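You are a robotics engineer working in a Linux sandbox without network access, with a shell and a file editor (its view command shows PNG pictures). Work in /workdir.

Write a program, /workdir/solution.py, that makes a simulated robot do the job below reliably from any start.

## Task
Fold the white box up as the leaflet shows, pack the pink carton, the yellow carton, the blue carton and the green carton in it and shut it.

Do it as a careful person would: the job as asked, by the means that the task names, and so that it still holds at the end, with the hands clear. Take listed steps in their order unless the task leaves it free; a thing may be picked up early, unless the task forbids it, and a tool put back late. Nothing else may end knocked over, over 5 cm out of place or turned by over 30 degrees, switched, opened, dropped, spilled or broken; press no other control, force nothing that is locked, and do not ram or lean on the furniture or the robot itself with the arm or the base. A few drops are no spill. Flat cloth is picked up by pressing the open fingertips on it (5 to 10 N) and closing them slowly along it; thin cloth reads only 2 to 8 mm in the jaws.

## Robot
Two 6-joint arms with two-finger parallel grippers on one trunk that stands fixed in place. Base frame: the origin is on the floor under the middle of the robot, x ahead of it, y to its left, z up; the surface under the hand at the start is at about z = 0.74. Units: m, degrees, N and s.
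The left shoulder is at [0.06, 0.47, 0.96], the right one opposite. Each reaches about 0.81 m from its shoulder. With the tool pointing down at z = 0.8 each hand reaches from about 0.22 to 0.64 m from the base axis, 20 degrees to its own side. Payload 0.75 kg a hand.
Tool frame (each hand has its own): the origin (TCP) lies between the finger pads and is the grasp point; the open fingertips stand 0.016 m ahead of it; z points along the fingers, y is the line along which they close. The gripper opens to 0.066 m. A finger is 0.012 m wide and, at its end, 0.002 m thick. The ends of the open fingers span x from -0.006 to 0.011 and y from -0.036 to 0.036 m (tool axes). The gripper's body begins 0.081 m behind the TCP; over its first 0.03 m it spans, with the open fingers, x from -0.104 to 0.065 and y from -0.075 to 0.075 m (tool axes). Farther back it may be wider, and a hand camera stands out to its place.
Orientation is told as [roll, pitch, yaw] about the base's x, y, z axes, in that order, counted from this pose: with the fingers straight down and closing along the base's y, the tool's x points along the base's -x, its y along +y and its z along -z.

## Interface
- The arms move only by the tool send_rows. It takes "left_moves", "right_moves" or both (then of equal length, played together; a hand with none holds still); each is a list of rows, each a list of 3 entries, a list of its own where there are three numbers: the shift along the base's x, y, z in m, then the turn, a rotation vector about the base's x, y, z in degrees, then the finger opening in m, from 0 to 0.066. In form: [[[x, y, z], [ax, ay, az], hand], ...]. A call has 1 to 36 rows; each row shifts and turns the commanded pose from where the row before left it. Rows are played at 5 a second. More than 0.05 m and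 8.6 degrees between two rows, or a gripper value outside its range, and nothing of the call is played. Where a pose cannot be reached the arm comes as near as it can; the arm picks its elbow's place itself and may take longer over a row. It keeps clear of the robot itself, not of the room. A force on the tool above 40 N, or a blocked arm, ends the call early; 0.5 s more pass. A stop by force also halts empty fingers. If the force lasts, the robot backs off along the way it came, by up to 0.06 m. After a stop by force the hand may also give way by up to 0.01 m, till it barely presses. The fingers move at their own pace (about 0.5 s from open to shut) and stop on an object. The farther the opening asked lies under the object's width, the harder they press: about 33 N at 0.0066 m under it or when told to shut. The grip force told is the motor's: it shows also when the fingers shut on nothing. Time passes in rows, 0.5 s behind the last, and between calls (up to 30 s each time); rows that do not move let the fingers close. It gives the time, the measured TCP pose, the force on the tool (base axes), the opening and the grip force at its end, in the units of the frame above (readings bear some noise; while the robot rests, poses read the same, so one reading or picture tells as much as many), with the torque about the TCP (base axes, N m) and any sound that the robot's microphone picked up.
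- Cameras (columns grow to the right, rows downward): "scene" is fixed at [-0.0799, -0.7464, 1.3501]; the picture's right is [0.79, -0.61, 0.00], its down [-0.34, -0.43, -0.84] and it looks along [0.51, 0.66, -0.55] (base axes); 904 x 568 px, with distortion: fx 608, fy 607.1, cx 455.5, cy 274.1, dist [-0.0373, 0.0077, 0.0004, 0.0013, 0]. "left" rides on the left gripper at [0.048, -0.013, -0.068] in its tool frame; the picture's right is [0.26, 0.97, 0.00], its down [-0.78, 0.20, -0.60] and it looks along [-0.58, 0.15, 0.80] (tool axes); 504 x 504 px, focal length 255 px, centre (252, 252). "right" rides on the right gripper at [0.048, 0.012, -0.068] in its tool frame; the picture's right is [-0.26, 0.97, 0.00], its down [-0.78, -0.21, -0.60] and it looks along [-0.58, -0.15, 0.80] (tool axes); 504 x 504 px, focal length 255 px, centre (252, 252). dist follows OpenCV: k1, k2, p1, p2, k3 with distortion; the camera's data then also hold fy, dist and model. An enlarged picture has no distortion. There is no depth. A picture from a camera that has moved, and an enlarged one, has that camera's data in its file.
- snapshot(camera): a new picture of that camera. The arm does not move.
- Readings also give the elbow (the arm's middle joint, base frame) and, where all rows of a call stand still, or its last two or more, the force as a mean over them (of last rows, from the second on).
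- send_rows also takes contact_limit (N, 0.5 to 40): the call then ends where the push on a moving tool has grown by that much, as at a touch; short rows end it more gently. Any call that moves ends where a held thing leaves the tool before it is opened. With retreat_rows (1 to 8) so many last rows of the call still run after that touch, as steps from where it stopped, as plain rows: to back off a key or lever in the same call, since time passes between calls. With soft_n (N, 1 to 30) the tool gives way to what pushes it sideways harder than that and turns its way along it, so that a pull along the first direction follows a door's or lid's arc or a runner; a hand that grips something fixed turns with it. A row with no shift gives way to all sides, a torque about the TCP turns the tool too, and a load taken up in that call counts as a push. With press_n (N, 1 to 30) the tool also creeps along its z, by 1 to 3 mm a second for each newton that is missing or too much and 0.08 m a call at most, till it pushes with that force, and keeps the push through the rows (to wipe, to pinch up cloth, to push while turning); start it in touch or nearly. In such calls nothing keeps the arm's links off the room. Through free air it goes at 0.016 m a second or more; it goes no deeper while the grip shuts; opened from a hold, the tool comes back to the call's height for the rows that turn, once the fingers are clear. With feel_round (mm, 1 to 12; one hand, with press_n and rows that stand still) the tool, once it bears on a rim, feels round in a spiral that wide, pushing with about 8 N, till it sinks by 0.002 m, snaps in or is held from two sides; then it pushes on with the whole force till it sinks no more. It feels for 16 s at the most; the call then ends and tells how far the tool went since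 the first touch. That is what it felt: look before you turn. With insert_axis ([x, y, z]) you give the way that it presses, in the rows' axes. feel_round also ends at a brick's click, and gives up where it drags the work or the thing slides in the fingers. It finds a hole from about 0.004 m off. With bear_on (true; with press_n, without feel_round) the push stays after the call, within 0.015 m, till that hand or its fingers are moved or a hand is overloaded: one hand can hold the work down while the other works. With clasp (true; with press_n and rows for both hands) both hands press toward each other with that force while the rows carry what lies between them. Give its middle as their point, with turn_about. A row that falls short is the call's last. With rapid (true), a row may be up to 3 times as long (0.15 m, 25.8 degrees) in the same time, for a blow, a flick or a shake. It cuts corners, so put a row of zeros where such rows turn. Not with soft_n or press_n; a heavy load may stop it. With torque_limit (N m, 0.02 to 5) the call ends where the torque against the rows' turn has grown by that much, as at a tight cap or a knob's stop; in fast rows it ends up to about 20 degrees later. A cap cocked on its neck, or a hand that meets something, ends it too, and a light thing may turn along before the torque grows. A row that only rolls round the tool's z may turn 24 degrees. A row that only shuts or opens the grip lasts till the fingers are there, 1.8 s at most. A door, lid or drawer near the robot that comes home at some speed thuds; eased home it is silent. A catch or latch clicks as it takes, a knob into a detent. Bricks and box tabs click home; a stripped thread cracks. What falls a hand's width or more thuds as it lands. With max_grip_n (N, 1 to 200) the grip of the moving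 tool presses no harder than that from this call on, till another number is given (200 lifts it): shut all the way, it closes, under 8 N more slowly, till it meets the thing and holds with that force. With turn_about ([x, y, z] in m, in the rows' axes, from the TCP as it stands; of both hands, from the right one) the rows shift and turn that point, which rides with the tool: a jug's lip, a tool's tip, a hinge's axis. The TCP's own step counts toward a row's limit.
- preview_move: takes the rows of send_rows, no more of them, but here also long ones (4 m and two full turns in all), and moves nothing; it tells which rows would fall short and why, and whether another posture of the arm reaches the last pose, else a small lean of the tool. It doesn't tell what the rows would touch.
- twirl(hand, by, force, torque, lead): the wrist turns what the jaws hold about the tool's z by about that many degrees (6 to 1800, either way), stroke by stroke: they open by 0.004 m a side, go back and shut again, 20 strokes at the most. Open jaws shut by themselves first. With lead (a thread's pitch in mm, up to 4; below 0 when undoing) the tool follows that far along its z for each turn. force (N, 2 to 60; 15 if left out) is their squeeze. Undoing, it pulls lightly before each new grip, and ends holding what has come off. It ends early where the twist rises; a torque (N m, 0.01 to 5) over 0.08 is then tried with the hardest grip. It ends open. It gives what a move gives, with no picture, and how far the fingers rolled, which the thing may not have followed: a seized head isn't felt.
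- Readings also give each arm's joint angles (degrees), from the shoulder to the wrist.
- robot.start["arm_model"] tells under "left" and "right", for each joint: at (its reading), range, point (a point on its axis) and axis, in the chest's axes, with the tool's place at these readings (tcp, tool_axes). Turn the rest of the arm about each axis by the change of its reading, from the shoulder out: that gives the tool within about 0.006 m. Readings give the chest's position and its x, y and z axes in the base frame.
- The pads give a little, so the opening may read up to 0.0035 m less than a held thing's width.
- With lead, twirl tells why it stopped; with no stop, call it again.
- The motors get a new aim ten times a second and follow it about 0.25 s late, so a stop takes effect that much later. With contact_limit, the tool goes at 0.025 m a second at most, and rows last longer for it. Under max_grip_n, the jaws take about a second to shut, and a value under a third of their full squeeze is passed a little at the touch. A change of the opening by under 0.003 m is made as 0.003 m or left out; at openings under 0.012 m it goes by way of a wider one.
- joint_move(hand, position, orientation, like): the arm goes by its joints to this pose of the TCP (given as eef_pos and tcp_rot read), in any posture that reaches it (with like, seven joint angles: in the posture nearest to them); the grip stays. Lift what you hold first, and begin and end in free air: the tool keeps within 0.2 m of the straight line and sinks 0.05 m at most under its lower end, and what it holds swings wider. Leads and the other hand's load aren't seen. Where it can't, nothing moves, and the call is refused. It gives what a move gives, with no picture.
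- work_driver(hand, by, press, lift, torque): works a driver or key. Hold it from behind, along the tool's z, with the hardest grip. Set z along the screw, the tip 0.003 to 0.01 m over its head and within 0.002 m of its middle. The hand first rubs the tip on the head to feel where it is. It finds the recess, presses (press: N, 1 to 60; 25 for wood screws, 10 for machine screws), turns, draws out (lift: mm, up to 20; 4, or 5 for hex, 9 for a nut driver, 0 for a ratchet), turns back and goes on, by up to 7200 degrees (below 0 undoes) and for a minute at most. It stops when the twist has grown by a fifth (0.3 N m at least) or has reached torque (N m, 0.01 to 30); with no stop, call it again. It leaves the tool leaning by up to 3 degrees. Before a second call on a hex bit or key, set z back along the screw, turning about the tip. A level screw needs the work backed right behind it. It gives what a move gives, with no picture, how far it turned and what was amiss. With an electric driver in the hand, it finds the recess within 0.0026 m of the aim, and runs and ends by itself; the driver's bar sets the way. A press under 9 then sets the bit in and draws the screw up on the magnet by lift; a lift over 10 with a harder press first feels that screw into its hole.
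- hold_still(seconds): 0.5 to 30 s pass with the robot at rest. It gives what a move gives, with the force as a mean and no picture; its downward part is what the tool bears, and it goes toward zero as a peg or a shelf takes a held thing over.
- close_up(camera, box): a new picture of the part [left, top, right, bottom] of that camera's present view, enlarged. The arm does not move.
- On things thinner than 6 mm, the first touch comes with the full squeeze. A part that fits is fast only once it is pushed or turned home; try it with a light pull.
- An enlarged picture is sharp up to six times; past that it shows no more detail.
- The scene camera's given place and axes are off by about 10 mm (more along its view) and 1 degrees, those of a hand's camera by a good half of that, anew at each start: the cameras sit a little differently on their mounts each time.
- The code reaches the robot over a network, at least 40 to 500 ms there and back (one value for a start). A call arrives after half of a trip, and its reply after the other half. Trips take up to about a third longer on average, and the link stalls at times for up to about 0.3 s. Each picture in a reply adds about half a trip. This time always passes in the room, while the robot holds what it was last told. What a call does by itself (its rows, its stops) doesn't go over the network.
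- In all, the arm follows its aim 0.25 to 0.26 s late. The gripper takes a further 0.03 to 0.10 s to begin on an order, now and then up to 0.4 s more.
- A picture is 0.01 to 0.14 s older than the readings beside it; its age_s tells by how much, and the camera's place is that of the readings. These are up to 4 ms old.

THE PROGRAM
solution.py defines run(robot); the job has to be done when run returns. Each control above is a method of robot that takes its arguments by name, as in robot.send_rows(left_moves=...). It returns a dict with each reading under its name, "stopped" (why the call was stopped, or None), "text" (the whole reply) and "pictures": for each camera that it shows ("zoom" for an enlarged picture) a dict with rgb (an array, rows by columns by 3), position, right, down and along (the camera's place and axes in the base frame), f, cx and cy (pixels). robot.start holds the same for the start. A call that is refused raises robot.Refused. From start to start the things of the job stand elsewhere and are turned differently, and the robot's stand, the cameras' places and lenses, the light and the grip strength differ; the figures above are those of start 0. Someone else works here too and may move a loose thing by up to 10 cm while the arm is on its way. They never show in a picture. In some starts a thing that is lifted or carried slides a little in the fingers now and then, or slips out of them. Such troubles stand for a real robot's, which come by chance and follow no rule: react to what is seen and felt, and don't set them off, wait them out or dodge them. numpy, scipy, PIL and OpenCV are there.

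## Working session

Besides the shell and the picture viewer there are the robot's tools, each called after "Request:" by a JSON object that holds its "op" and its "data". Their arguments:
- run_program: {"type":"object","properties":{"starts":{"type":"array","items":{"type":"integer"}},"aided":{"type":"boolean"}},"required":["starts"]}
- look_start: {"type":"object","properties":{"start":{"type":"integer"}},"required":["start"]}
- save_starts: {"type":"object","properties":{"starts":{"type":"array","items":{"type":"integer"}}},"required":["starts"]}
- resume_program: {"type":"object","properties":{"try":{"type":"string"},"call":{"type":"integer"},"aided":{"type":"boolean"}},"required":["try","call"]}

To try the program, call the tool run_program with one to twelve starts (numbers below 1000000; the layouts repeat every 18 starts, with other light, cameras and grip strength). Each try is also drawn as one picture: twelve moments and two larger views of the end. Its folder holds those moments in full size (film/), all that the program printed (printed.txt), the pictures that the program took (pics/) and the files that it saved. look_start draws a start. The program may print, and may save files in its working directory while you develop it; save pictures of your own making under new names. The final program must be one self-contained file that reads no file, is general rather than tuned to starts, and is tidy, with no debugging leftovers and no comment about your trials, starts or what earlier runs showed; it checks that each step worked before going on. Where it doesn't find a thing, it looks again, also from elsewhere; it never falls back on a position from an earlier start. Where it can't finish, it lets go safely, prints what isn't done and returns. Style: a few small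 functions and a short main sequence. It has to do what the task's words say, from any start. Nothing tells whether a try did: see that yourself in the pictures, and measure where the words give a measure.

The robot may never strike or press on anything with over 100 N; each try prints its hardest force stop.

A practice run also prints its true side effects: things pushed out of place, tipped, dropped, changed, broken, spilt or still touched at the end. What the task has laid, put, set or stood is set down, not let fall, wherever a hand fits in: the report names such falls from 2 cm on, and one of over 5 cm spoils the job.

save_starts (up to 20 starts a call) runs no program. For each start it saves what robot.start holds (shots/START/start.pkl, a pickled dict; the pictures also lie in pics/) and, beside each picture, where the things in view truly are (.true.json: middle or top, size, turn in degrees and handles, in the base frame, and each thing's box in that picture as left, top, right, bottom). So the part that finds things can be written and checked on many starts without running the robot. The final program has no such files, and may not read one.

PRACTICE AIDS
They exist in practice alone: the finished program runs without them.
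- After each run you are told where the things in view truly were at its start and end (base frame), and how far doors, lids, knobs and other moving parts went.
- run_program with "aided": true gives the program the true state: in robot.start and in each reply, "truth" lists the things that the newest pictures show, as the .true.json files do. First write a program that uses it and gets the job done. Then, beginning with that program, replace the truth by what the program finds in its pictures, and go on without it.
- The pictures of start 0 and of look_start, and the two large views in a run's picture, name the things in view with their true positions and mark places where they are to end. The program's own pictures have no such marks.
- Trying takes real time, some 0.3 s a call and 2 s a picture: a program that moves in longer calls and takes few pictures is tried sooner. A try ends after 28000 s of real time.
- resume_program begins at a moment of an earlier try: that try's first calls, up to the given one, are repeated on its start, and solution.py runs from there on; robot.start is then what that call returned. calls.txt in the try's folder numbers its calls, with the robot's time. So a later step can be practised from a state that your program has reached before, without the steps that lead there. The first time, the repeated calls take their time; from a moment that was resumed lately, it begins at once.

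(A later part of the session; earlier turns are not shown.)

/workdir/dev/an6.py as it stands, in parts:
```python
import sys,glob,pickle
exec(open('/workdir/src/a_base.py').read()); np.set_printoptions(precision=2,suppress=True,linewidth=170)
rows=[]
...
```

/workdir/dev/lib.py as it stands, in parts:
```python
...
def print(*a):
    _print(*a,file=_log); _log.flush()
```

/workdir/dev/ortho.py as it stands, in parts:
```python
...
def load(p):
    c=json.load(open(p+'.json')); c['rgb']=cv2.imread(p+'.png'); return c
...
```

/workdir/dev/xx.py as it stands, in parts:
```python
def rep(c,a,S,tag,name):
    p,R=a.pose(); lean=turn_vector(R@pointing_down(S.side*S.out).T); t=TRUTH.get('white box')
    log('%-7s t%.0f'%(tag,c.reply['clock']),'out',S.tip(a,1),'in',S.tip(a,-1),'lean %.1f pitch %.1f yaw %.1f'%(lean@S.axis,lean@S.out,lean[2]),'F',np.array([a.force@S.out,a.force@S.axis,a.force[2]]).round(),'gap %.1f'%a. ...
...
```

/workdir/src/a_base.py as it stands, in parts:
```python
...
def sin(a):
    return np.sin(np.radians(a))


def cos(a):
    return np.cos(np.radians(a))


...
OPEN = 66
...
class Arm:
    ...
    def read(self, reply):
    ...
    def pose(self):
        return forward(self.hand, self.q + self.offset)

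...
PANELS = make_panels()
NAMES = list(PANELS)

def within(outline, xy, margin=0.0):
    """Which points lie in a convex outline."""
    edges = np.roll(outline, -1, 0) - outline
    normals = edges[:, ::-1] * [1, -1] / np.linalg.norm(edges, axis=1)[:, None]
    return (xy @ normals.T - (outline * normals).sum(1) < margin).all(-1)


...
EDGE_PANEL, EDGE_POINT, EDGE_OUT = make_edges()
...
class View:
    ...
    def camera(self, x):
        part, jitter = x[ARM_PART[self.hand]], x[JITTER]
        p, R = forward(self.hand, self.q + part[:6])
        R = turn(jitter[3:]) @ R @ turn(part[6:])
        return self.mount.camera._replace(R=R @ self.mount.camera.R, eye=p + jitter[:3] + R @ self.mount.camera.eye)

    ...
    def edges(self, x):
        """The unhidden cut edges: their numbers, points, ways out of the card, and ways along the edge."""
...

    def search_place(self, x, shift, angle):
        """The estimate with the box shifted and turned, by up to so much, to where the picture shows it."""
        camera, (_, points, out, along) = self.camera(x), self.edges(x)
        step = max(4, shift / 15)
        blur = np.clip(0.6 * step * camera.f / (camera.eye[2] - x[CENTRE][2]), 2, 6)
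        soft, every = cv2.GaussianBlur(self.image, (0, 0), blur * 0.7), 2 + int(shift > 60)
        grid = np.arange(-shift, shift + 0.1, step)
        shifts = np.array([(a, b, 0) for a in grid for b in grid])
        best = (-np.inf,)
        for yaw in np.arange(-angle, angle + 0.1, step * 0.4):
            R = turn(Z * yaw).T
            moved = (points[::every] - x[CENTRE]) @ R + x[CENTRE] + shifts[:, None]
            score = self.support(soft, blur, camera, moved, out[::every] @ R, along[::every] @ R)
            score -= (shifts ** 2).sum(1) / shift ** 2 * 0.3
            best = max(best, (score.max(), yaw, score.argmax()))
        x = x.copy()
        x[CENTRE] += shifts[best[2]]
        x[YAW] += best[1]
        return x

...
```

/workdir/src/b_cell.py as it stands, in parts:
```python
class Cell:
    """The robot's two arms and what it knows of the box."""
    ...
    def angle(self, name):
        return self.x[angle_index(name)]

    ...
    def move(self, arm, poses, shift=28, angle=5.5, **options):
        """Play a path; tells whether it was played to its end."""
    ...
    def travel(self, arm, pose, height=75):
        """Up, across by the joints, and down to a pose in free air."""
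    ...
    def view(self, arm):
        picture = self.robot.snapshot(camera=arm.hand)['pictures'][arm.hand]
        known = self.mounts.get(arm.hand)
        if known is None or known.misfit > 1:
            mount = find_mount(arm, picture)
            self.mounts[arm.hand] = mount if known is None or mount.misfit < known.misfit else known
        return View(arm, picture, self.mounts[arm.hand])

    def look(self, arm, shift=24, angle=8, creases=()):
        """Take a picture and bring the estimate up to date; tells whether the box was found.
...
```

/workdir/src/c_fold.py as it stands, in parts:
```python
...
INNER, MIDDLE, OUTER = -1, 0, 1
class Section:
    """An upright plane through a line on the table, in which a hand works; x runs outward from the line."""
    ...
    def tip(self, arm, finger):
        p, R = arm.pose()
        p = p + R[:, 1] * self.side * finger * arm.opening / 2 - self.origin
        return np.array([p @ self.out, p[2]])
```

```bash
cd /workdir && cat src/b_cell.py src/c_fold.py dev/devtools.py dev/xc.py dev/x.py dev/go.sh dev/b2.py dev/last.sh
```

```text
class Cell:
    """The robot's two arms and what it knows of the box."""

    def __init__(self, robot):
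        self.robot = robot
        self.reply = robot.hold_still(seconds=0.5)
        self.left, self.right = self.arms = [Arm(hand, self.reply) for hand in ('left', 'right')]
        self.mounts = {}
        self.x = np.zeros(JITTER.stop)
        self.x[CENTRE], self.x[YAW] = (370, -190, 740), 180
        self.covariance = np.diag(np.square(ARM_SPREAD * 2 + [1, 1, 2, 1] + [0.2] * 14 + JITTER_SPREAD))

    def at(self, x, y, z=0.0):
        """A point of the box's axes in the robot's."""
        return self.x[CENTRE] + self.way(x, y, z)

    def way(self, x, y, z=0.0):
        return turn(Z * self.x[YAW]) @ np.array([x, y, z], float)

    def angle(self, name):
        return self.x[angle_index(name)]

    def expect(self, name, angle, spread):
        self.forget(angle_index(name), spread)
        self.x[angle_index(name)] = angle

    def forget(self, index, spread):
        for i, s in np.broadcast(np.arange(len(self.x))[index], spread):
            self.covariance[i], self.covariance[:, i] = 0, 0
            self.covariance[i, i] = s * s

    def move(self, arm, poses, shift=28, angle=5.5, **options):
        """Play a path; tells whether it was played to its end."""
        steps = arm.steps(poses, shift, angle)
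        for i in range(0, len(steps), 36):
            rows = [arm.row(pose) for pose in steps[i:i + 36]]
            self.reply = self.robot.send_rows(**{arm.hand + '_moves': rows}, **options)
            for each in self.arms:
                each.read(self.reply)
            if self.reply['stopped'] or 'out of reach' in self.reply['text']:
                arm.restart(arm.last.gap)
                return False
        return True

    def travel(self, arm, pose, height=75):
        """Up, across by the joints, and down to a pose in free air."""
        start, level = arm.goal()._replace(press=np.zeros(3)), self.x[CENTRE][2] + height
        a, b = (np.array([*p[:2], max(p[2], level)]) for p in (start.p, pose.p))
        q0, q1 = inverse(arm.hand, a, start.R, arm.want), inverse(arm.hand, b, pose.R)
        n = int(abs(q1 - q0).max() / 12) + 1
        across = [Pose(*forward(arm.hand, q0 + (q1 - q0) * k / n), pose.gap) for k in range(1, n + 1)]
        across = [step._replace(p=np.array([*step.p[:2], max(step.p[2], level)])) for step in across]
        if not self.move(arm, [start._replace(p=a), *across, pose], shift=38, angle=7):
            return False
        arm.bias += 0.7 * (arm.q - arm.want)
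        return True

    def view(self, arm):
        picture = self.robot.snapshot(camera=arm.hand)['pictures'][arm.hand]
        known = self.mounts.get(arm.hand)
        if known is None or known.misfit > 1:
            mount = find_mount(arm, picture)
            self.mounts[arm.hand] = mount if known is None or mount.misfit < known.misfit else known
        return View(arm, picture, self.mounts[arm.hand])

    def look(self, arm, shift=24, angle=8, creases=()):
        """Take a picture and bring the estimate up to date; tells whether the box was found.

        The box may have moved by `shift` and turned by `angle`; creases: (name, lowest, highest angle).
        """
        view = self.view(arm)
        self.x[JITTER] = 0
        self.forget(JITTER, JITTER_SPREAD)
        x = self.x
        if shift:
            self.forget([18, 19, YAW], [6, 6, 3])
            x = view.search_place(x, shift, angle)
        for name, low, high in creases:
            self.forget(angle_index(name), 5)
            x = view.search_angle(x, name, low, high)
        x, covariance, expected, found = view.fit(x, self.covariance, x)
        self.seen = view, x, expected, found
        if len(found) < 25 or len(found) < 0.6 * len(expected):
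            return False
        self.x, self.covariance = x, covariance
        for each in self.arms:
            each.offset = x[ARM_PART[each.hand]][:6].copy()
        return True


# ---------------------------------------------------------------- folding a flap with one hand

INNER, MIDDLE, OUTER = -1, 0, 1


class Section:
    """An upright plane through a line on the table, in which a hand works; x runs outward from the line."""

    def __init__(self, cell, arm, point, outward, side=None):
        self.origin, self.out = cell.at(*point), cell.way(*outward)
        self.axis = np.cross(Z, self.out)
        self.side = side or min((1, -1), key=lambda k: abs(
            inverse(arm.hand, self.origin, pointing_down(k * self.out))[5]))

    def pose(self, finger, x, z, lean, gap, press=0.0):
        """One fingertip at (x, z), the hand leaning outward by `lean` and pressing down with that tip."""
        R = turn(self.axis * lean) @ pointing_down(self.side * self.out)
        tip = self.origin + self.out * x + Z * z
        return Pose(tip - R[:, 1] * self.side * finger * gap / 2, R, gap, -Z * press, self.side * finger)

    def tip(self, arm, finger):
        p, R = arm.pose()
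        p = p + R[:, 1] * self.side * finger * arm.opening / 2 - self.origin
        return np.array([p @ self.out, p[2]])


# ======== development only
import pickle, builtins
np.set_printoptions(precision=1, suppress=True, linewidth=170)
_log=open('log.txt','w')
def log(*a):
    builtins.print(*a,file=_log); _log.flush()
TRUTH={}
def note(r):
    for t in r.get('truth',[]) or []: TRUTH[t['name'].replace('white box ','')]=t
def short(n): return ''.join(w[0] for w in n.split())
def true_angles(r=None):
    T={t['name'].replace('white box ',''):t for t in (r or {}).get('truth',[]) or []} if r else TRUTH
    return ' '.join('%s=%.1f'%(short(k),t['now']) for k,t in sorted(T.items()) if 'now' in t and abs(t['now'])>0.15)
def save(c):
    with open('states.pkl','ab') as f: pickle.dump((c.reply['clock'],{k:v for k,v in c.__dict__.items() if k in ('x','covariance','memo')},{h:(tuple(m.camera),np.packbits(m.clear),m.misfit) for h,m in c.mounts.items()},[{k:(tuple(v) if k=='last' else v) for k,v in a.__dict__.items()} for a in c.arms]),f)
_move,_look,_init=Cell.move,Cell.look,Cell.__init__
def _i(c,robot):
    _init(c,robot)
    if 'SAVED' in globals():
        _,d,m,arms=SAVED; c.__dict__.update(d)
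        c.mounts={h:Mount(Camera(*v[0]),np.unpackbits(v[1]).reshape(504,504)>0,v[2]) for h,v in m.items()}
        for a,d in zip(c.arms,arms): a.__dict__.update(d); a.last=Pose(*a.last)
def _m(c,arm,poses,*a,**k):
    ok=_move(c,arm,poses,*a,**k); note(c.reply)
    if not ok: log('   STOP t%.0f'%c.reply['clock'],c.reply['stopped'],[v for k,v in c.reply.items() if 'out of reach' in k])
    arm.moment=np.array(c.reply[arm.hand+'_moment'])
    s=[v for k,v in c.reply.items() if ('sound' in k or 'heard' in k) and v]
    if s: log('   SOUND',s)
    save(c); return ok
NLOOK=[0]
def _l(c,arm,*a,**k):
    before=dict(x=c.x.copy(),cov=c.covariance.copy()); snap=c.robot.snapshot; got={}
    class R:
        def snapshot(s,**k): got.update(snap(**k)); return got
    robot,c.robot=c.robot,R()
    try: ok=_look(c,arm,*a,**k)
    finally: c.robot=robot
    note(got); view,x,exp,found=c.seen; t=TRUTH.get('white box'); NLOOK[0]+=1
    c.reply['clock']=got.get('clock',c.reply['clock'])
    err='err %s %.0f'%(x[18:20]-np.array(t['centre'][:2])*1e3,wrap(x[YAW]-t['yaw'])) if t and any(u['name']=='white box' for u in got['truth']) else ''
    log('look%d'%NLOOK[0],arm.hand[0],'t%.0f'%c.reply['clock'],'ok' if ok else 'FAIL','%d/%d'%(len(found),len(exp)),x[18:22],err,'|',' '.join('%s=%.0f'%(short(n),v) for n,v in zip(NAMES[1:],x[ANGLES]) if abs(v)>1),'| true',true_angles(got))
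    im=view.rgb[...,::-1].copy(); cam=view.camera(x); uv=pixels(cam,edge_points(*place_panels(x[CENTRE],x[YAW],x[ANGLES]),cam.eye))
    for i in exp: cv2.circle(im,tuple(np.int32(uv[i]+.5).tolist()),1,(0,200,0) if i in found else (0,0,255),-1)
    cv2.imwrite('look%02d.jpg'%NLOOK[0],im)
    pickle.dump(dict(before,hand=arm.hand,q=view.q,png=cv2.imencode('.png',view.rgb)[1],mount=(tuple(view.mount.camera),np.packbits(view.mount.clear),view.mount.misfit),a=a,k=k,truth=got.get('truth'),after=x),open('look%02d.pkl'%NLOOK[0],'wb'))
    save(c); return ok
Cell.move,Cell.look,Cell.__init__=_m,_l,_i
def rep(c,a,S,tag,name):
    p,R=a.pose(); lean=turn_vector(R@pointing_down(S.side*S.out).T); t=TRUTH.get('white box')
    log('%-7s t%.0f'%(tag,c.reply['clock']),'out',S.tip(a,1),'in',S.tip(a,-1),'lean %.1f pitch %.1f yaw %.1f'%(lean@S.axis,lean@S.out,lean[2]),'F',np.array([a.force@S.out,a.force@S.axis,a.force[2]]).round(),'gap %.1f'%a.opening,a.grip,'ang',[TRUTH.get(n,{}).get('now') for n in name.split(',')],t and '%.0f'%((np.array(t['centre'])*1e3-S.origin)@S.out))
def survey(c):
    a=c.right
    c.travel(a,Pose(np.array([370,-140,980.]),turn(X*10)@pointing_down(X),OPEN)); c.look(a,160,180)
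    c.travel(a,Pose(c.at(-40,0,90),pointing_down(c.way(-1,0)),OPEN)); c.look(a,0)
    c.travel(a,Pose(c.at(0,200,130),pointing_down(c.way(0,-1)),OPEN)); c.look(a,0)
    c.travel(a,Pose(c.at(0,80,110),pointing_down(c.way(1,0)),OPEN)); c.look(a,0)
    log(c.x[:9],np.sqrt(np.diag(c.covariance))[:22],c.mounts['right'].misfit)
def stroke(c,a,name,point,L,sq=8,P=27,slow=False):
    th=c.angle(name); x=L*cos(th)+3-66
    S=Section(c,a,point,PANELS[name].outward)
    def go(pts,tag,**k):
        c.move(a,pts,**k); rep(c,a,S,tag,name)
        t=TRUTH[name]['now']; o=S.tip(a,1)-[0,1.5]; log('        on flap: r %.1f h %.1f'%(o@[cos(t),sin(t)],o@[-sin(t),cos(t)]))
    c.travel(a,S.pose(INNER,x,25+L*sin(th),1,OPEN)); c.look(a)
    S=Section(c,a,point,PANELS[name].outward,S.side)
    c.move(a,[S.pose(INNER,x,8,1,OPEN)],shift=12)
    go([S.pose(INNER,x,3,2,OPEN,2),S.pose(INNER,x,3,2,OPEN,P)],'press')
    go([S.pose(INNER,x,3,2,63,P)._replace(gap=45)],'close',max_grip_n=sq)
    g=a.opening
    if slow:
        for r in (-3,-9,-16,-25,-35): go([S.pose(INNER,x,3,r,g,P)._replace(gap=45)],'roll')
    else: go([S.pose(INNER,x,3,r,g,P)._replace(gap=45) for r in (-3,-10,-17,-24,-30,-35,-35,-35,-35,-35,-35)],'roll',angle=8,shift=45)
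    g=a.opening
    c.move(a,[S.pose(INNER,x,3,-33,g,0),S.pose(INNER,x,8,-20,min(66,g+6)),S.pose(INNER,x,25+L*sin(th),0,OPEN)])
    c.look(a,creases=[(name,0,100)])
def run(robot):
    c=Cell(robot); a=c.right
    stroke(c,a,'lid flap',(0,287.2),44.3,slow=True)
    stroke(c,a,'left side',(-96.5,0),53,slow=True)
    stroke(c,a,'right side',(96.5,0),53)
    stroke(c,a,'right lid wing',(92.2,227),44.5)
#!/bin/bash
cd /workdir; cat dev/xc.py dev/x.py > dev/xx.py; python3 dev/b2.py dev/xx.py "$@"
"""b2.py exp.py [run clock] : solution.py = src/*.py + devtools + exp (+ saved state)"""
import sys,pickle,glob
src=''.join(open(f).read() for f in sorted(glob.glob('/workdir/src/*.py')))
if sys.argv[1]!='final':
    src+=open('/workdir/dev/devtools.py').read()
    if len(sys.argv)>2:
        d=glob.glob('/workdir/runs/%03d_*'%int(sys.argv[2].split(':')[0])+(sys.argv[2].split(':')[1] if ':' in sys.argv[2] else ''))[0]; t=float(sys.argv[3]); f=open(d+'/states.pkl','rb'); S=[]
        try:
            while True: S.append(pickle.load(f))
        except EOFError: pass
        st=min(S[::-1],key=lambda x:abs(x[0]-t))
        import zlib,base64
        src+='import zlib,base64\nSAVED=pickle.loads(zlib.decompress(base64.b64decode(%r)))\n'%base64.b64encode(zlib.compress(pickle.dumps(st)))
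        calls=[l.split() for l in open(d+'/calls.txt')]
        print(d.split('/')[-1],'clock',st[0],'call',min(calls,key=lambda l:abs(float(l[1])-st[0]))[:4])
    src+=open(sys.argv[1]).read()
compile(src,'solution.py','exec')
open('/workdir/solution.py','w').write(src)
#!/bin/bash
cd /workdir; n=$(ls runs | sort | tail -1 | cut -c1-3); for d in runs/${n}_*; do echo $d; cat $d/log.txt $d/printed.txt 2>/dev/null | cut -c1-260; done; date
```

View /workdir/start0/pics/000_scene.png

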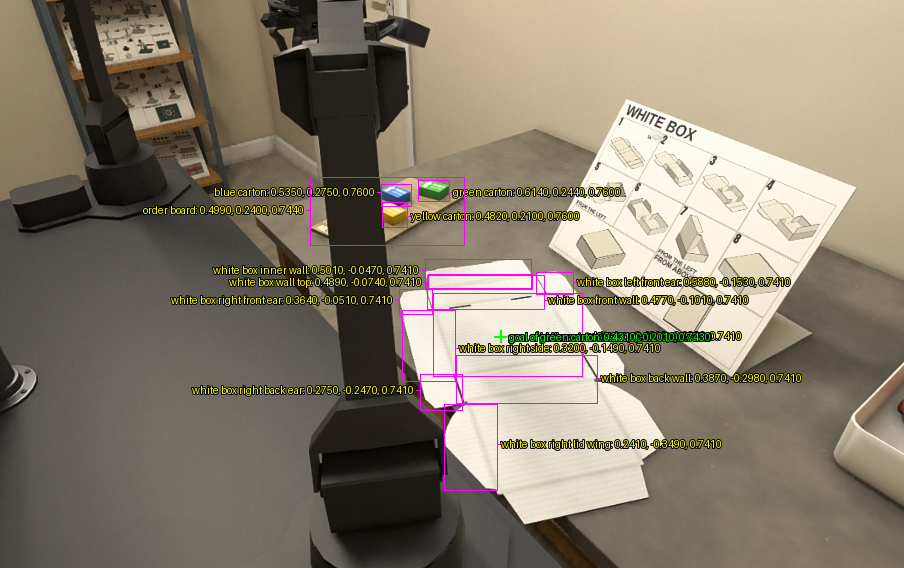

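```bash
cd /workdir && ls pics | head -80; ls runs; cat start0/pics/000_scene.json | head -50; python3 -c "
import json
d=json.load(open('shots/15/pics/000_scene.true.json')) if __import__('os').path.exists('shots/15/pics/000_scene.true.json') else None
print(d)
"; ls shots/15 shots/15/pics
```

```text
m_left.png
m_right.png
o.png
s.png
sheet0.png
sheet1.png
sheet2.png
002_start0
003_start4
004_start12
005_start13
006_start13
007_start13
008_start13
009_start13
010_start13
011_start13
012_start13
013_start10
014_start10
015_start10
016_start10
017_start10
018_start10
019_start10
020_start2
021_start15
022_start15
023_start2
023_start3
024_start15
025_start15
026_start15
027_start15
{"position": [-0.0799, -0.7464, 1.3501], "right": [0.7907, -0.6121, 0.0], "down": [-0.3364, -0.4345, -0.8355], "along": [0.5115, 0.6607, -0.5495], "f": 608.0, "cx": 455.5, "cy": 274.1, "fy": 607.1, "dist": [-0.0373, 0.0077, 0.0004, 0.0013, 0], "model": "radial", "age_s": 0.072}{'time_s': 0.0, 'things': [{'name': 'white box', 'centre': [0.394, -0.181, 0.741], 'size': [0.193, 0.163, 0.003], 'yaw': -177.0, 'tilt': 0, 'foot_top_z': [0.74, 0.743], 'box': [411, 272, 542, 370]}, {'name': 'pink carton', 'centre': [0.581, 0.222, 0.76], 'size': [0.056, 0.038, 0.022], 'yaw': 115.0, 'tilt': 0, 'foot_top_z': [0.749, 0.771], 'box': [460, 157, 487, 181]}, {'name': 'white box inside', 'top': [0.394, -0.183, 0.743], 'size': [0.166, 0.126], 'yaw': -177.0}, {'name': 'yellow carton', 'centre': [0.499, 0.244, 0.76], 'size': [0.056, 0.038, 0.022], 'yaw': 105.0, 'tilt': 0, 'foot_top_z': [0.749, 0.771], 'box': [426, 160, 453, 184]}, {'name': 'blue carton', 'centre': [0.454, 0.173, 0.76], 'size': [0.056, 0.038, 0.022], 'yaw': 108.0, 'tilt': 0, 'foot_top_z': [0.749, 0.771], 'box': [419, 181, 447, 206]}, {'name': 'green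 carton', 'centre': [0.372, 0.195, 0.76], 'size': [0.056, 0.038, 0.022], 'yaw': 118.0, 'tilt': 0, 'foot_top_z': [0.749, 0.771], 'box': [383, 185, 412, 210]}, {'name': 'order board', 'centre': [0.486, 0.212, 0.744], 'size': [0.16, 0.3, 0.009], 'yaw': 111.0, 'tilt': 0, 'foot_top_z': [0.74, 0.749], 'box': [370, 146, 505, 233]}, {'name': 'white box inner wall', 'centre': [0.385, -0.014, 0.741], 'handles': [[0.385, 0.005, 0.741]], 'moves': 'turns', 'axis': [1.0, 0.05, 0.0], 'pivot': [0.387, -0.04, 0.741], 'now': -0.0, 'shut_open': [90.0, 0.0], 'box': [393, 239, 482, 284]}, {'name': 'white box right front ear', 'centre': [0.266, -0.08, 0.741], 'handles': [[0.269, -0.057, 0.741]], 'moves': 'turns', 'axis': [1.0, 0.05, 0.0], 'pivot': [0.266, -0.109, 0.741], 'now': -0.0, 'shut_open': [90.0, 0.0], 'box': [380, 286, 410, 315]}, {'name': 'white box wall top', 'centre': [0.387, -0.043, 0.741], 'moves': 'turns', 'axis': [1.0, 0.05, 0.0], 'pivot': [0.387, -0.046, 0.741], 'now': -0.0, 'shut_open': [90.0, 0.0], 'box': [400, 253, 484, 286]}, {'name': 'white box front wall', 'centre': [0.388, -0.073, 0.741], 'moves': 'turns', 'axis': [1.0, 0.05, 0.0], 'pivot': [0.39, -0.099, 0.741], 'now': -0.0, 'shut_open': [90.0, 0.0], 'box': [400, 255, 498, 305]}, {'name': 'white box right side', 'centre': [0.271, -0.187, 0.741], 'moves': 'turns', 'axis': [-0.05, 1.0, 0.0], 'pivot': [0.298, -0.186, 0.741], 'now': 0.0, 'shut_open': [90.0, 0.0], 'box': [387, 307, 448, 381]}, {'name': 'white box right back ear', 'centre': [0.277, -0.294, 0.741], 'handles': [[0.282, -0.317, 0.741]], 'moves': 'turns', 'axis': [-1.0, -0.05, 0.0], 'pivot': [0.274, -0.265, 0.741], 'now': 0.0, 'shut_open': [90.0, 0.0], 'box': [422, 369, 462, 406]}, {'name': 'white box left front ear', 'centre': [0.511, -0.067, 0.741], 'handles':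 [[0.5, -0.045, 0.741]], 'moves': 'turns', 'axis': [1.0, 0.05, 0.0], 'pivot': [0.514, -0.096, 0.741], 'now': -0.0, 'shut_open': [90.0, 0.0], 'box': [486, 248, 519, 272]}, {'name': 'white box back wall', 'centre': [0.399, -0.289, 0.741], 'moves': 'turns', 'axis': [-1.0, -0.05, 0.0], 'pivot': [0.398, -0.262, 0.741], 'now': -0.0, 'shut_open': [90.0, 0.0], 'box': [449, 329, 558, 395]}, {'name': 'white box left side', 'centre': [0.517, -0.175, 0.741], 'moves': 'turns', 'axis': [0.05, -1.0, 0.0], 'pivot': [0.49, -0.176, 0.741], 'now': 0.0, 'shut_open': [90.0, 0.0], 'box': [499, 264, 564, 328]}]}
shots/15:
pics
start.pkl

shots/15/pics:
000_left.json
000_left.png
000_left.true.json
000_right.json
000_right.png
000_right.true.json
000_scene.json
000_scene.png
000_scene.true.json
```

```bash
cd /workdir && grep -h -i "posture" runs/*/log.txt runs/*/printed.txt 2>/dev/null | cut -c1-400 | head -5; grep -B8 -A3 -i "posture" runs/024_start15/log.txt | cut -c1-250; python3 - <<'E'
import pickle
s=pickle.load(open('shots/15/start.pkl','rb'))
print([k for k in s])
for j in s['arm_model']['right']['joints'] if 'joints' in s['arm_model']['right'] else s['arm_model']['right'].items(): print(j)
E
```

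```text
y=+x [ 44.5  11.6 106.9   0.5  61.6 134.2] right hand would fall short: row 21, 22, 23, 24, 25, 26, 27, 28, 29, 30, 31, 32, 33, 34, 35, 36 (row 21: the arm would meet the robot's body; short by 0.007 m and 0.0 degrees; no clear posture reaches the last pose from here)
y=-x [ 44.7  11.3 107.5  -0.4  61.  -44.7] right hand would fall short: row 21, 22, 23, 24, 25, 26, 27, 28, 29, 30, 31, 32, 33, 34, 35, 36 (row 21: the arm would meet the robot's body; short by 0.008 m and 0.0 degrees; no clear posture reaches the last pose from here)
y=+y [ 44.9  11.2 107.5  -0.2  61.5  45.1] right hand would fall short: row 27, 28, 29, 30, 31, 32, 33, 34, 35, 36 (row 27: the arm would meet the robot's body; short by 0.005 m and 0.0 degrees; no clear posture reaches the last pose from here)
y=-y [ 44.3  11.1 107.8   0.6  60.9 174.8] right hand would fall short: row 8, 9, 10, 11, 12, 13, 14, 15, 16, 17, 18, 19, 20, 21, 22, 23, 24, 25, 26, 27, 28, 29, 30, 31, 32, 33, 34, 35, 36 (row 8: joint 6 at its end (1 is at the shoulder); short by 0.007 m and 1.0 degrees; no clear posture reaches the last pose from here)
   STOP t64 None ["row 6 (row 6: the arm can't take that pose from this posture; short by 0.003 m and 4.0 degrees)"]
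['stopped', 'text', 'clock', 'left_eef_pos', 'left_tcp_rot', 'left_force', 'left_moment', 'left_finger_gap', 'left_finger_force', 'left_joint angles', 'left_elbow', 'right_eef_pos', 'right_tcp_rot', 'right_force', 'right_moment', 'right_finger_gap', 'right_finger_force', 'right_joint angles', 'right_elbow', 'chest position', 'chest axes', 'pictures', 'arm_model']
('at', [61.01, 19.81, 0.0, 61.86, 0.03, 99.25, 60.67])
('range', [[-175.0, 175.0], [-104.0, 70.0], [0.0, 0.0], [2.0, 178.0], [-175.0, 175.0], [-105.0, 126.0], [-175.0, 175.0]])
('point', [[0.06, -0.47, -0.0481], [0.06, -0.47, 0.0], [0.06, -0.47, 0.0], [0.1364, -0.3321, 0.2621], [0.2323, -0.159, 0.291], [0.2803, -0.0724, 0.3055], [0.2794, -0.0739, 0.2008]])
('axis', [[0.0, 0.0, 1.0], [-0.8747, 0.4846, 0.0], [0.0, 0.0, 0.0], [-0.8747, 0.4846, 0.0], [0.4795, 0.8655, 0.1448], [-0.8748, 0.4846, 0.0005], [-0.0082, -0.0138, -0.9999]])
('slides', [False, False, False, False, False, False, False])
('tcp', [0.2787, -0.0752, 0.1058])
('tool_axes', [[-1.0, -0.0052, 0.0075], [-0.0053, 0.9999, -0.0137], [-0.0074, -0.0138, -0.9999]])
```

```bash
cd /workdir && cat runs/027_start15/log.txt | cut -c1-200 | head -70; cat dev/maps2.py
```

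```text
look1 r t27 ok 56/56 [ 389.9 -178.7  739.6  183.5] err [-4.1  2.3] 1 |  | true 
press   t29 out [47.5  1.4] in [-18.4   2.9] lean 1.4 pitch 0.2 yaw 0.7 F [-2. -1. 23.] gap 65.9 0.0 ang [0.0] -285
        on flap: r 47.5 h -0.1
close   t30 out [43.9  1.4] in [-18.5   2.7] lean 1.3 pitch 0.1 yaw 0.7 F [-2.  0. 23.] gap 62.4 6.4 ang [0.0] -285
        on flap: r 43.9 h -0.1
roll    t31 out [43.9  6.2] in [-18.4   2.8] lean -3.1 pitch 0.1 yaw 0.8 F [-0. -3. 26.] gap 62.4 5.3 ang [6.3] -285
        on flap: r 44.1 h -0.2
roll    t33 out [27.2 10.3] in [-17.4   3.3] lean -8.9 pitch 0.1 yaw 0.3 F [-4.  2. 16.] gap 45.2 0.9 ang [0.7] -284
        on flap: r 27.3 h 8.4
roll    t34 out [25.8 14.9] in [-17.6   3.4] lean -14.8 pitch 0.2 yaw -1.3 F [-1.  2. 15.] gap 44.9 0.1 ang [0.7] -284
        on flap: r 25.9 h 13.1
roll    t35 out [23.5 20.7] in [-17.1   3.7] lean -22.8 pitch 0.3 yaw -2.4 F [ 0.  3. 15.] gap 44.1 0.1 ang [0.7] -284
        on flap: r 23.8 h 18.9
roll    t36 out [19. 27.] in [-17.6   4. ] lean -32.1 pitch 0.1 yaw -3.4 F [ 2.  6. 16.] gap 43.3 0.0 ang [0.7] -284
        on flap: r 19.3 h 25.3
look2 r t38 ok 54/54 [ 388.9 -177.7  739.6  183.8] err [-5.1  2.3] 1 |  | true lf=0.7
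look3 r t43 ok 97/97 [ 391.4 -175.4  739.7  183.5] err [-2.6  4.6] 1 |  | true 
press   t46 out [58.1  2.4] in [-7.8  3.6] lean 1.0 pitch -0.1 yaw 0.1 F [-4. -1. 20.] gap 65.9 0.2 ang [0.0] -94
        on flap: r 58.1 h 0.9
close   t47 out [53.1  2. ] in [-7.4  3.2] lean 1.1 pitch -0.4 yaw 0.5 F [-4. -1. 22.] gap 60.5 8.3 ang [0.0] -93
        on flap: r 53.1 h 0.5
roll    t48 out [43.2  6.2] in [-6.6  3.5] lean -3.1 pitch -0.3 yaw 0.7 F [-6. -1. 24.] gap 49.9 3.0 ang [0.0] -93
        on flap: r 43.2 h 4.7
roll    t49 out [39.2 10.1] in [-5.9  3.4] lean -8.3 pitch -0.0 yaw 0.7 F [-4. -1. 24.] gap 45.6 1.6 ang [0.0] -92
        on flap: r 39.2 h 8.6
roll    t50 out [37.  15.7] in [-6.3  3.7] lean -15.4 pitch 0.1 yaw -0.5 F [-2.  0. 22.] gap 44.9 0.0 ang [0.0] -92
        on flap: r 37.0 h 14.2
roll    t51 out [33.6 21.9] in [-6.7  4. ] lean -23.9 pitch -0.0 yaw -1.8 F [-1.  2. 20.] gap 44.1 0.0 ang [0.0] -92
        on flap: r 33.6 h 20.4
roll    t52 out [29.2 28.2] in [-7.1  4. ] lean -33.7 pitch 0.2 yaw -3.3 F [-1.  1. 20.] gap 43.7 0.1 ang [0.0] -92
        on flap: r 29.2 h 26.7
look4 r t54 FAIL 55/94 [ 394.5 -176.6  739.7  183.7] err [-1.5  3.4] 1 | ls=46 | true 
look5 r t58 ok 119/119 [ 392.2 -175.5  739.7  184. ] err [-3.8  4.5] 1 |  | true 
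press   t61 out [54.3  1.8] in [-11.5   3.7] lean 1.7 pitch -0.0 yaw -1.1 F [-1.  2. 25.] gap 65.9 0.9 ang [0.0] -100
        on flap: r 54.3 h 0.3
close   t62 out [52.8  1.7] in [-11.2   3.6] lean 1.7 pitch -0.1 yaw -1.2 F [-2.  2. 20.] gap 64.0 8.0 ang [-0.0] -100
        on flap: r 52.8 h 0.2
roll    t64 out [26.7 27.4] in [-10.4   4.4] lean -31.7 pitch 0.0 yaw 1.6 F [-2. -2. 17.] gap 43.7 0.0 ang [0.1] -99
        on flap: r 26.8 h 25.8
look6 r t67 ok 118/118 [ 394.3 -174.2  739.7  183.6] err [-3.7  4.8] 1 |  | true 
look7 r t70 ok 255/283 [ 393.7 -175.9  739.8  183.5] err [-4.3  3.1] 0 |  | true lf=0.7
press   t73 out [48.4  1.2] in [-17.5   3.1] lean 1.6 pitch 0.2 yaw -0.3 F [-1.  3. 24.] gap 65.9 0.0 ang [0.1] -96
        on flap: r 48.3 h -0.3
close   t74 out [44.9  1.1] in [-16.7   3.1] lean 1.9 pitch 0.2 yaw -0.4 F [-3.  3. 19.] gap 61.6 6.4 ang [0.1] -96
        on flap: r 44.9 h -0.5
roll    t77 out [23.2 29.5] in [-15.6   4.1] lean -33.3 pitch -0.0 yaw -0.2 F [-2.  1. 15.] gap 46.4 0.0 ang [0.1] -95
        on flap: r 23.2 h 28.0
look8 r t79 ok 254/280 [ 393.4 -175.6  739.8  183.5] err [-4.6  3.4] 0 | rlw=3 | true lf=0.7
import json,glob,numpy as np,cv2
HALF=[(0,-193.5),(35,-193.5),(35,-196.5),(71,-196.5),(71,-193.5),(90,-193.5),(93,-141.5),(96.5,-135),(96.5,-80),(98.5,-80),(98.5,-137),(138,-137),(148,-117),(149.5,-78),(149.5,78),(148,117),(138,137),(92,139),(137,190),(137,264),(92,281),(85.5,287.5),(74,331.5),(0,331.5)]
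O=np.array(HALF+[(-x,y) for x,y in HALF[::-1]],float)
def R(a): a=np.radians(a); return np.array([[np.cos(a),-np.sin(a)],[np.sin(a),np.cos(a)]])
tiles=[];sc=0.3
px=lambda P:np.int32(np.stack([(450-np.array(P)[...,1])*sc,(850-np.array(P)[...,0])*sc],-1))
for s in range(18):
    T={}
    for f in glob.glob(f'shots/{s}/pics/*.true.json'):
        for t in json.load(open(f))['things']: T[t['name']]=t
    im=np.full((255,370,3),90,np.uint8)
    def rect(t,col):
        w,h=np.array(t['size'][:2])*500; P=np.array([(-w,-h),(w,-h),(w,h),(-w,h)])@R(t['yaw']).T+np.array(t['centre'][:2])*1e3
        cv2.polylines(im,[px(P)],True,col,1); return P
    b=T['white box']; P=O@R(b['yaw']).T+np.array(b['centre'][:2])*1e3; cv2.fillPoly(im,[px(P)],(220,220,220))
    cv2.polylines(im,[px(np.array([(-96,-81),(96,-81),(96,81),(-96,81)])@R(b['yaw']).T+np.array(b['centre'][:2])*1e3)],True,(0,0,0),1)
    for n,t in T.items():
        if 'carton' in n and 'goal' not in n: rect(t,(255,0,255))
        elif n=='order board': rect(t,(0,200,255))
        elif n=='box leaflet': rect(t,(0,255,0))
        elif 'white box' not in n and 'goal' not in n and 'size' in t: rect(t,(255,128,0)); print(s,n,t['centre'],t['size'])
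    cv2.line(im,tuple(px((175,450)).tolist()),tuple(px((175,-790)).tolist()),(0,0,255),1)
    for y in (470,-470): cv2.circle(im,tuple(px((60,y)).tolist()),int(590*sc),(255,255,0),1)
    cv2.putText(im,str(s),(4,18),0,0.7,(0,255,0),2); tiles.append(im)
tiles+=[tiles[0]*0]*2
cv2.imwrite('pics/s.png',np.vstack([np.hstack(tiles[i:i+4]) for i in range(0,20,4)]))
```

```bash
cd /workdir && python3 dev/maps2.py | head -5
```

```text
(no output)
```

View /workdir/pics/s.png

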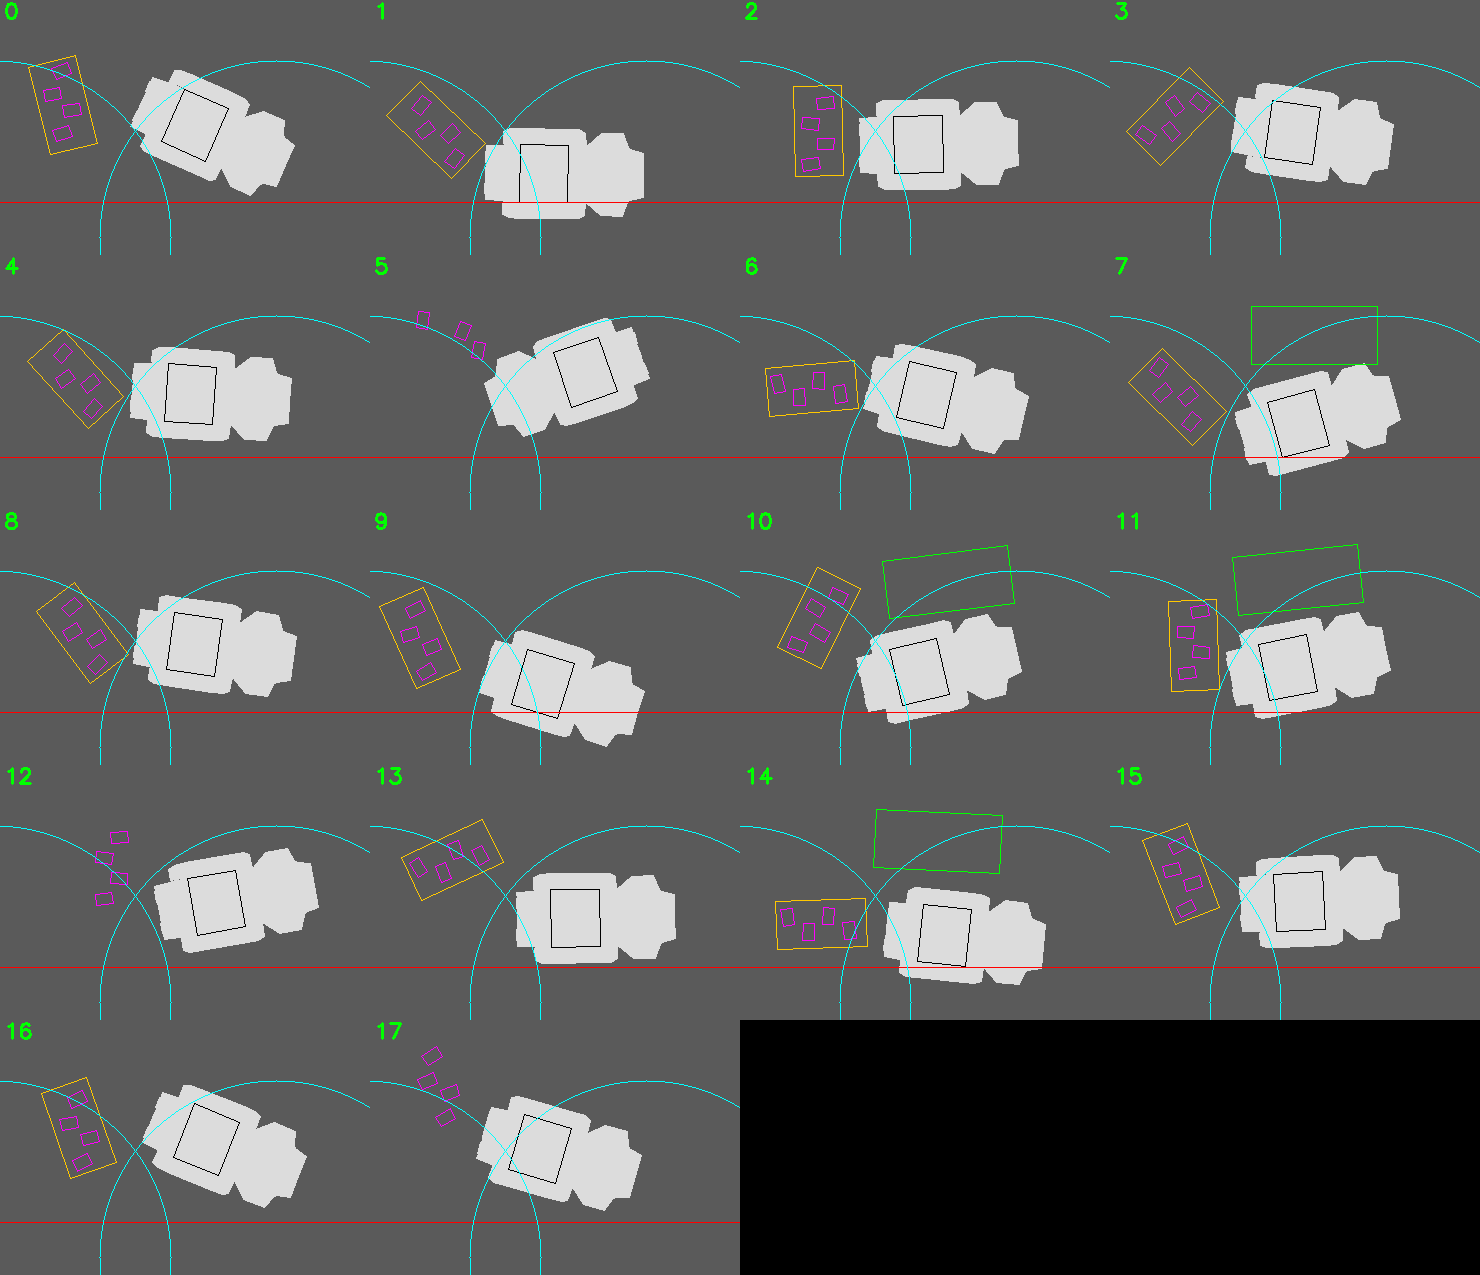

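```bash
cd /workdir
python3 - <<'E'
import re
p='/workdir/src/c_fold.py'; s=open(p).read()
s=s.replace('''    def pose(self, finger, x, z, lean, gap, press=0.0):
        """One fingertip at (x, z), the hand leaning outward by `lean` and pressing down with that tip."""''','''    def pose(self, finger, x, z, lean, gap, press=0.0, pull=0.0):
        """One fingertip at (x, z), the hand leaning outward by `lean`, pressing down with that tip and pulling inward."""''')
s=s.replace("R, gap, -Z * press, self.side * finger)","R, gap, -Z * press - self.out * pull, self.side * finger)")
open(p,'w').write(s)
p='/workdir/src/a_base.py'; s=open(p).read()
s=s.replace('''    def search_place(self, x, shift, angle):
        """The estimate with the box shifted and turned, by up to so much, to where the picture shows it."""
        camera, (_, points, out, along) = self.camera(x), self.edges(x)
''','''    def search_place(self, x, shift, angle, unsure=()):
        """The estimate with the box shifted and turned, by up to so much, to where the picture shows it."""
        camera, (k, *edges) = self.camera(x), self.edges(x)
        points, out, along = (v[~np.isin(EDGE_PANEL[k], carried_by(unsure))] for v in edges)
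''')
s=s.replace('''def within(outline''','''def carried_by(creases):
    """The numbers of the panels that turn with any of these creases."""
    def carried(name):
        return name is not None and (name in creases or carried(PANELS[name].parent))
    return [i for i, name in enumerate(NAMES) if carried(name)]


def within(outline''')
open(p,'w').write(s)
p='/workdir/src/b_cell.py'; s=open(p).read()
s=s.replace("x = view.search_place(x, shift, angle)","x = view.search_place(x, shift, angle, [name for name, *_ in creases])")
open(p,'w').write(s)
E
cat > dev/x.py <<'E'
def peel(c,a,name,point,L,sq=18,P=28,pull=6,slow=False):
    th=c.angle(name); x=L*cos(th)+3.5-66
    S=Section(c,a,point,PANELS[name].outward)
    def go(pts,tag,**k):
        c.move(a,pts,**k); rep(c,a,S,tag,name)
    c.travel(a,S.pose(INNER,x,25+L*sin(th),2.6,OPEN)); c.look(a)
    S=Section(c,a,point,PANELS[name].outward,S.side)
    c.move(a,[S.pose(INNER,x,8,2.6,OPEN)],shift=12)
    go([S.pose(INNER,x,3,2.6,OPEN,2),S.pose(INNER,x,3,2.6,OPEN,P)],'press')
    go([S.pose(INNER,x,3,2.6,63,P,pull)._replace(gap=45)],'close',max_grip_n=sq)
    g=a.opening
    if slow:
        for r in (-3,-9,-16,-25,-35): go([S.pose(INNER,x,3,r,a.opening if a.grip>4 else g,P,pull)._replace(gap=45)],'roll')
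    else: go([S.pose(INNER,x,3,r,g,P,pull)._replace(gap=45) for r in (-3,-10,-17,-24,-30,-35,-35,-35,-35,-35,-35)],'roll',angle=8,shift=45)
    g=a.opening
    c.move(a,[S.pose(INNER,x,3,-33,g,0),S.pose(INNER,x,8,-20,min(66,g+6)),S.pose(INNER,x,60,0,OPEN)])
    c.look(a,creases=[(name,0,100)])
def run(robot):
    c=Cell(robot); a=c.right
    peel(c,a,'lid flap',(0,287.2),44.3,slow=True)
    peel(c,a,'left side',(-96.5,0),53,slow=True)
    peel(c,a,'right side',(96.5,0),53)
    peel(c,a,'right lid wing',(92.2,227),44.5)
    peel(c,a,'inner wall',(0,-141.5),52)
E
dev/go.sh 24 21
```

```text
024_start15 clock 21.3 call ['8', '21.3', 's', 'send_rows']
```

Request:
{"op": "resume_program", "data": {"try": "024_start15", "call": 8, "aided": true}}

```text
start 15: the program crashed; ended at 93 s after 48 calls; force stops 0; side effects: toy box inner is still touched; picture: runs/028_start15/film.png
truly, at the start (base frame, m): white box middle [0.394, -0.181, 0.741], turned -177.0 degrees; pink carton middle [0.581, 0.222, 0.76], turned 115.0 degrees; white box inside top [0.394, -0.183, 0.743], turned -177.0 degrees; yellow carton middle [0.499, 0.244, 0.76], turned 105.0 degrees; blue carton middle [0.454, 0.173, 0.76], turned 108.0 degrees; green carton middle [0.372, 0.195, 0.76], turned 118.0 degrees; order board middle [0.486, 0.212, 0.744], turned 111.0 degrees; white box inner wall middle [0.385, -0.014, 0.741], turned to -0.0 degrees (shut 90.0, open 0.0); white box right front ear middle [0.266, -0.08, 0.741], turned to -0.0 degrees (shut 90.0, open 0.0); white box wall top middle [0.387, -0.043, 0.741], turned to -0.0 degrees (shut 90.0, open 0.0); white box front wall middle [0.388, -0.073, 0.741], turned to -0.0 degrees (shut 90.0, open 0.0);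 white box right side middle [0.271, -0.187, 0.741], turned to 0.0 degrees (shut 90.0, open 0.0); white box right back ear middle [0.277, -0.294, 0.741], turned to 0.0 degrees (shut 90.0, open 0.0); white box left front ear middle [0.511, -0.067, 0.741], turned to -0.0 degrees (shut 90.0, open 0.0); white box back wall middle [0.399, -0.289, 0.741], turned to -0.0 degrees (shut 90.0, open 0.0); white box left side middle [0.517, -0.175, 0.741], turned to 0.0 degrees (shut 90.0, open 0.0)
truly, at the end (base frame, m): white box middle [0.419, -0.179, 0.742], turned -171.0 degrees; pink carton middle [0.581, 0.222, 0.76], turned 115.0 degrees; white box inside top [0.419, -0.181, 0.743], turned -171.0 degrees; yellow carton middle [0.499, 0.244, 0.76], turned 105.0 degrees; blue carton middle [0.454, 0.173, 0.76], turned 108.0 degrees; green carton middle [0.372, 0.195, 0.76], turned 118.0 degrees; white box inner wall middle [0.394, -0.014, 0.741], turned to 0.2 degrees (shut 90.0, open 0.0); white box wall top middle [0.399, -0.043, 0.741], turned to -0.1 degrees (shut 90.0, open 0.0); white box front wall middle [0.403, -0.072, 0.742], turned to -0.0 degrees (shut 90.0, open 0.0); white box left front ear middle [0.525, -0.055, 0.742], turned to 0.1 degrees (shut 90.0, open 0.0); white box right front ear middle [0.282, -0.092, 0.743], turned to 0.0 degrees (shut 90.0, open 0.0); white box left side middle [0.541, -0.161, 0.742], turned to 0.0 degrees (shut 90.0, open 0.0); white box right side middle [0.297, -0.198, 0.743], turned to 2.7 degrees (shut 90.0, open 0.0); order board middle [0.486, 0.212, 0.744], turned 111.0 degrees; white box back wall middle [0.435, -0.287, 0.741], turned to 0.0 degrees (shut 90.0, open 0.0); white box left back ear middle [0.557,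 -0.267, 0.742], turned to 0.1 degrees (shut 90.0, open 0.0)
truly, parts that move: white box inner wall turns from 90 (shut) to 0 (open) degrees: -0 at the start, -0 to 0.2 on the way, 0.2 at the end; white box right front ear turns from 90 (shut) to 0 (open) degrees: -0 at the start, -0 to 0.1 on the way, 0 at the end; white box wall top turns from 90 (shut) to 0 (open) degrees: -0 at the start, -0.1 to 0.3 on the way, -0.1 at the end; white box front wall turns from 90 (shut) to 0 (open) degrees: -0 at the start, -0 to 0.1 on the way, -0 at the end; white box right side turns from 90 (shut) to 0 (open) degrees: 0 at the start, 0 to 2.7 on the way, 2.7 at the end; white box right back ear turns from 90 (shut) to 0 (open) degrees: 0 at the start, 0 to 0.1 on the way, 0.1 at the end; white box left front ear turns from 90 (shut) to 0 (open) degrees: -0 at the start, -0 to 0.1 on the way, 0.1 at the end; white box back wall turns from 90 (shut) to 0 (open) degrees: -0 at the start, -0.1 to -0 on the way, 0 at the end
Traceback (most recent call last):
  File "solution.py", line 664, in run
    peel(c,a,'inner wall',(0,-141.5),52)
    ~~~~^^^^^^^^^^^^^^^^^^^^^^^^^^^^^^^^
  File "solution.py", line 656, in peel
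    c.move(a,[S.pose(INNER,x,3,-33,g,0),S.pose(INNER,x,8,-20,min(66,g+6)),S.pose(INNER,x,60,0,OPEN)])
    ~~~~~~^^^^^^^^^^^^^^^^^^^^^^^^^^^^^^^^^^^^^^^^^^^^^^^^^^^^^^^^^^^^^^^^^^^^^^^^^^^^^^^^^^^^^^^^^^^
  File "solution.py", line 605, in _m
    ok=_move(c,arm,poses,*a,**k); note(c.reply)
  File "solution.py", line 502, in move
    self.reply = self.robot.send_rows(**{arm.hand + '_moves': rows}, **options)
                 ~~~~~~~~~~~~~~~~~~~~^^^^^^^^^^^^^^^^^^^^^^^^^^^^^^^^^^^^^^^^^^
Refused: row 1 steps farther than a row can; nothing moved
```

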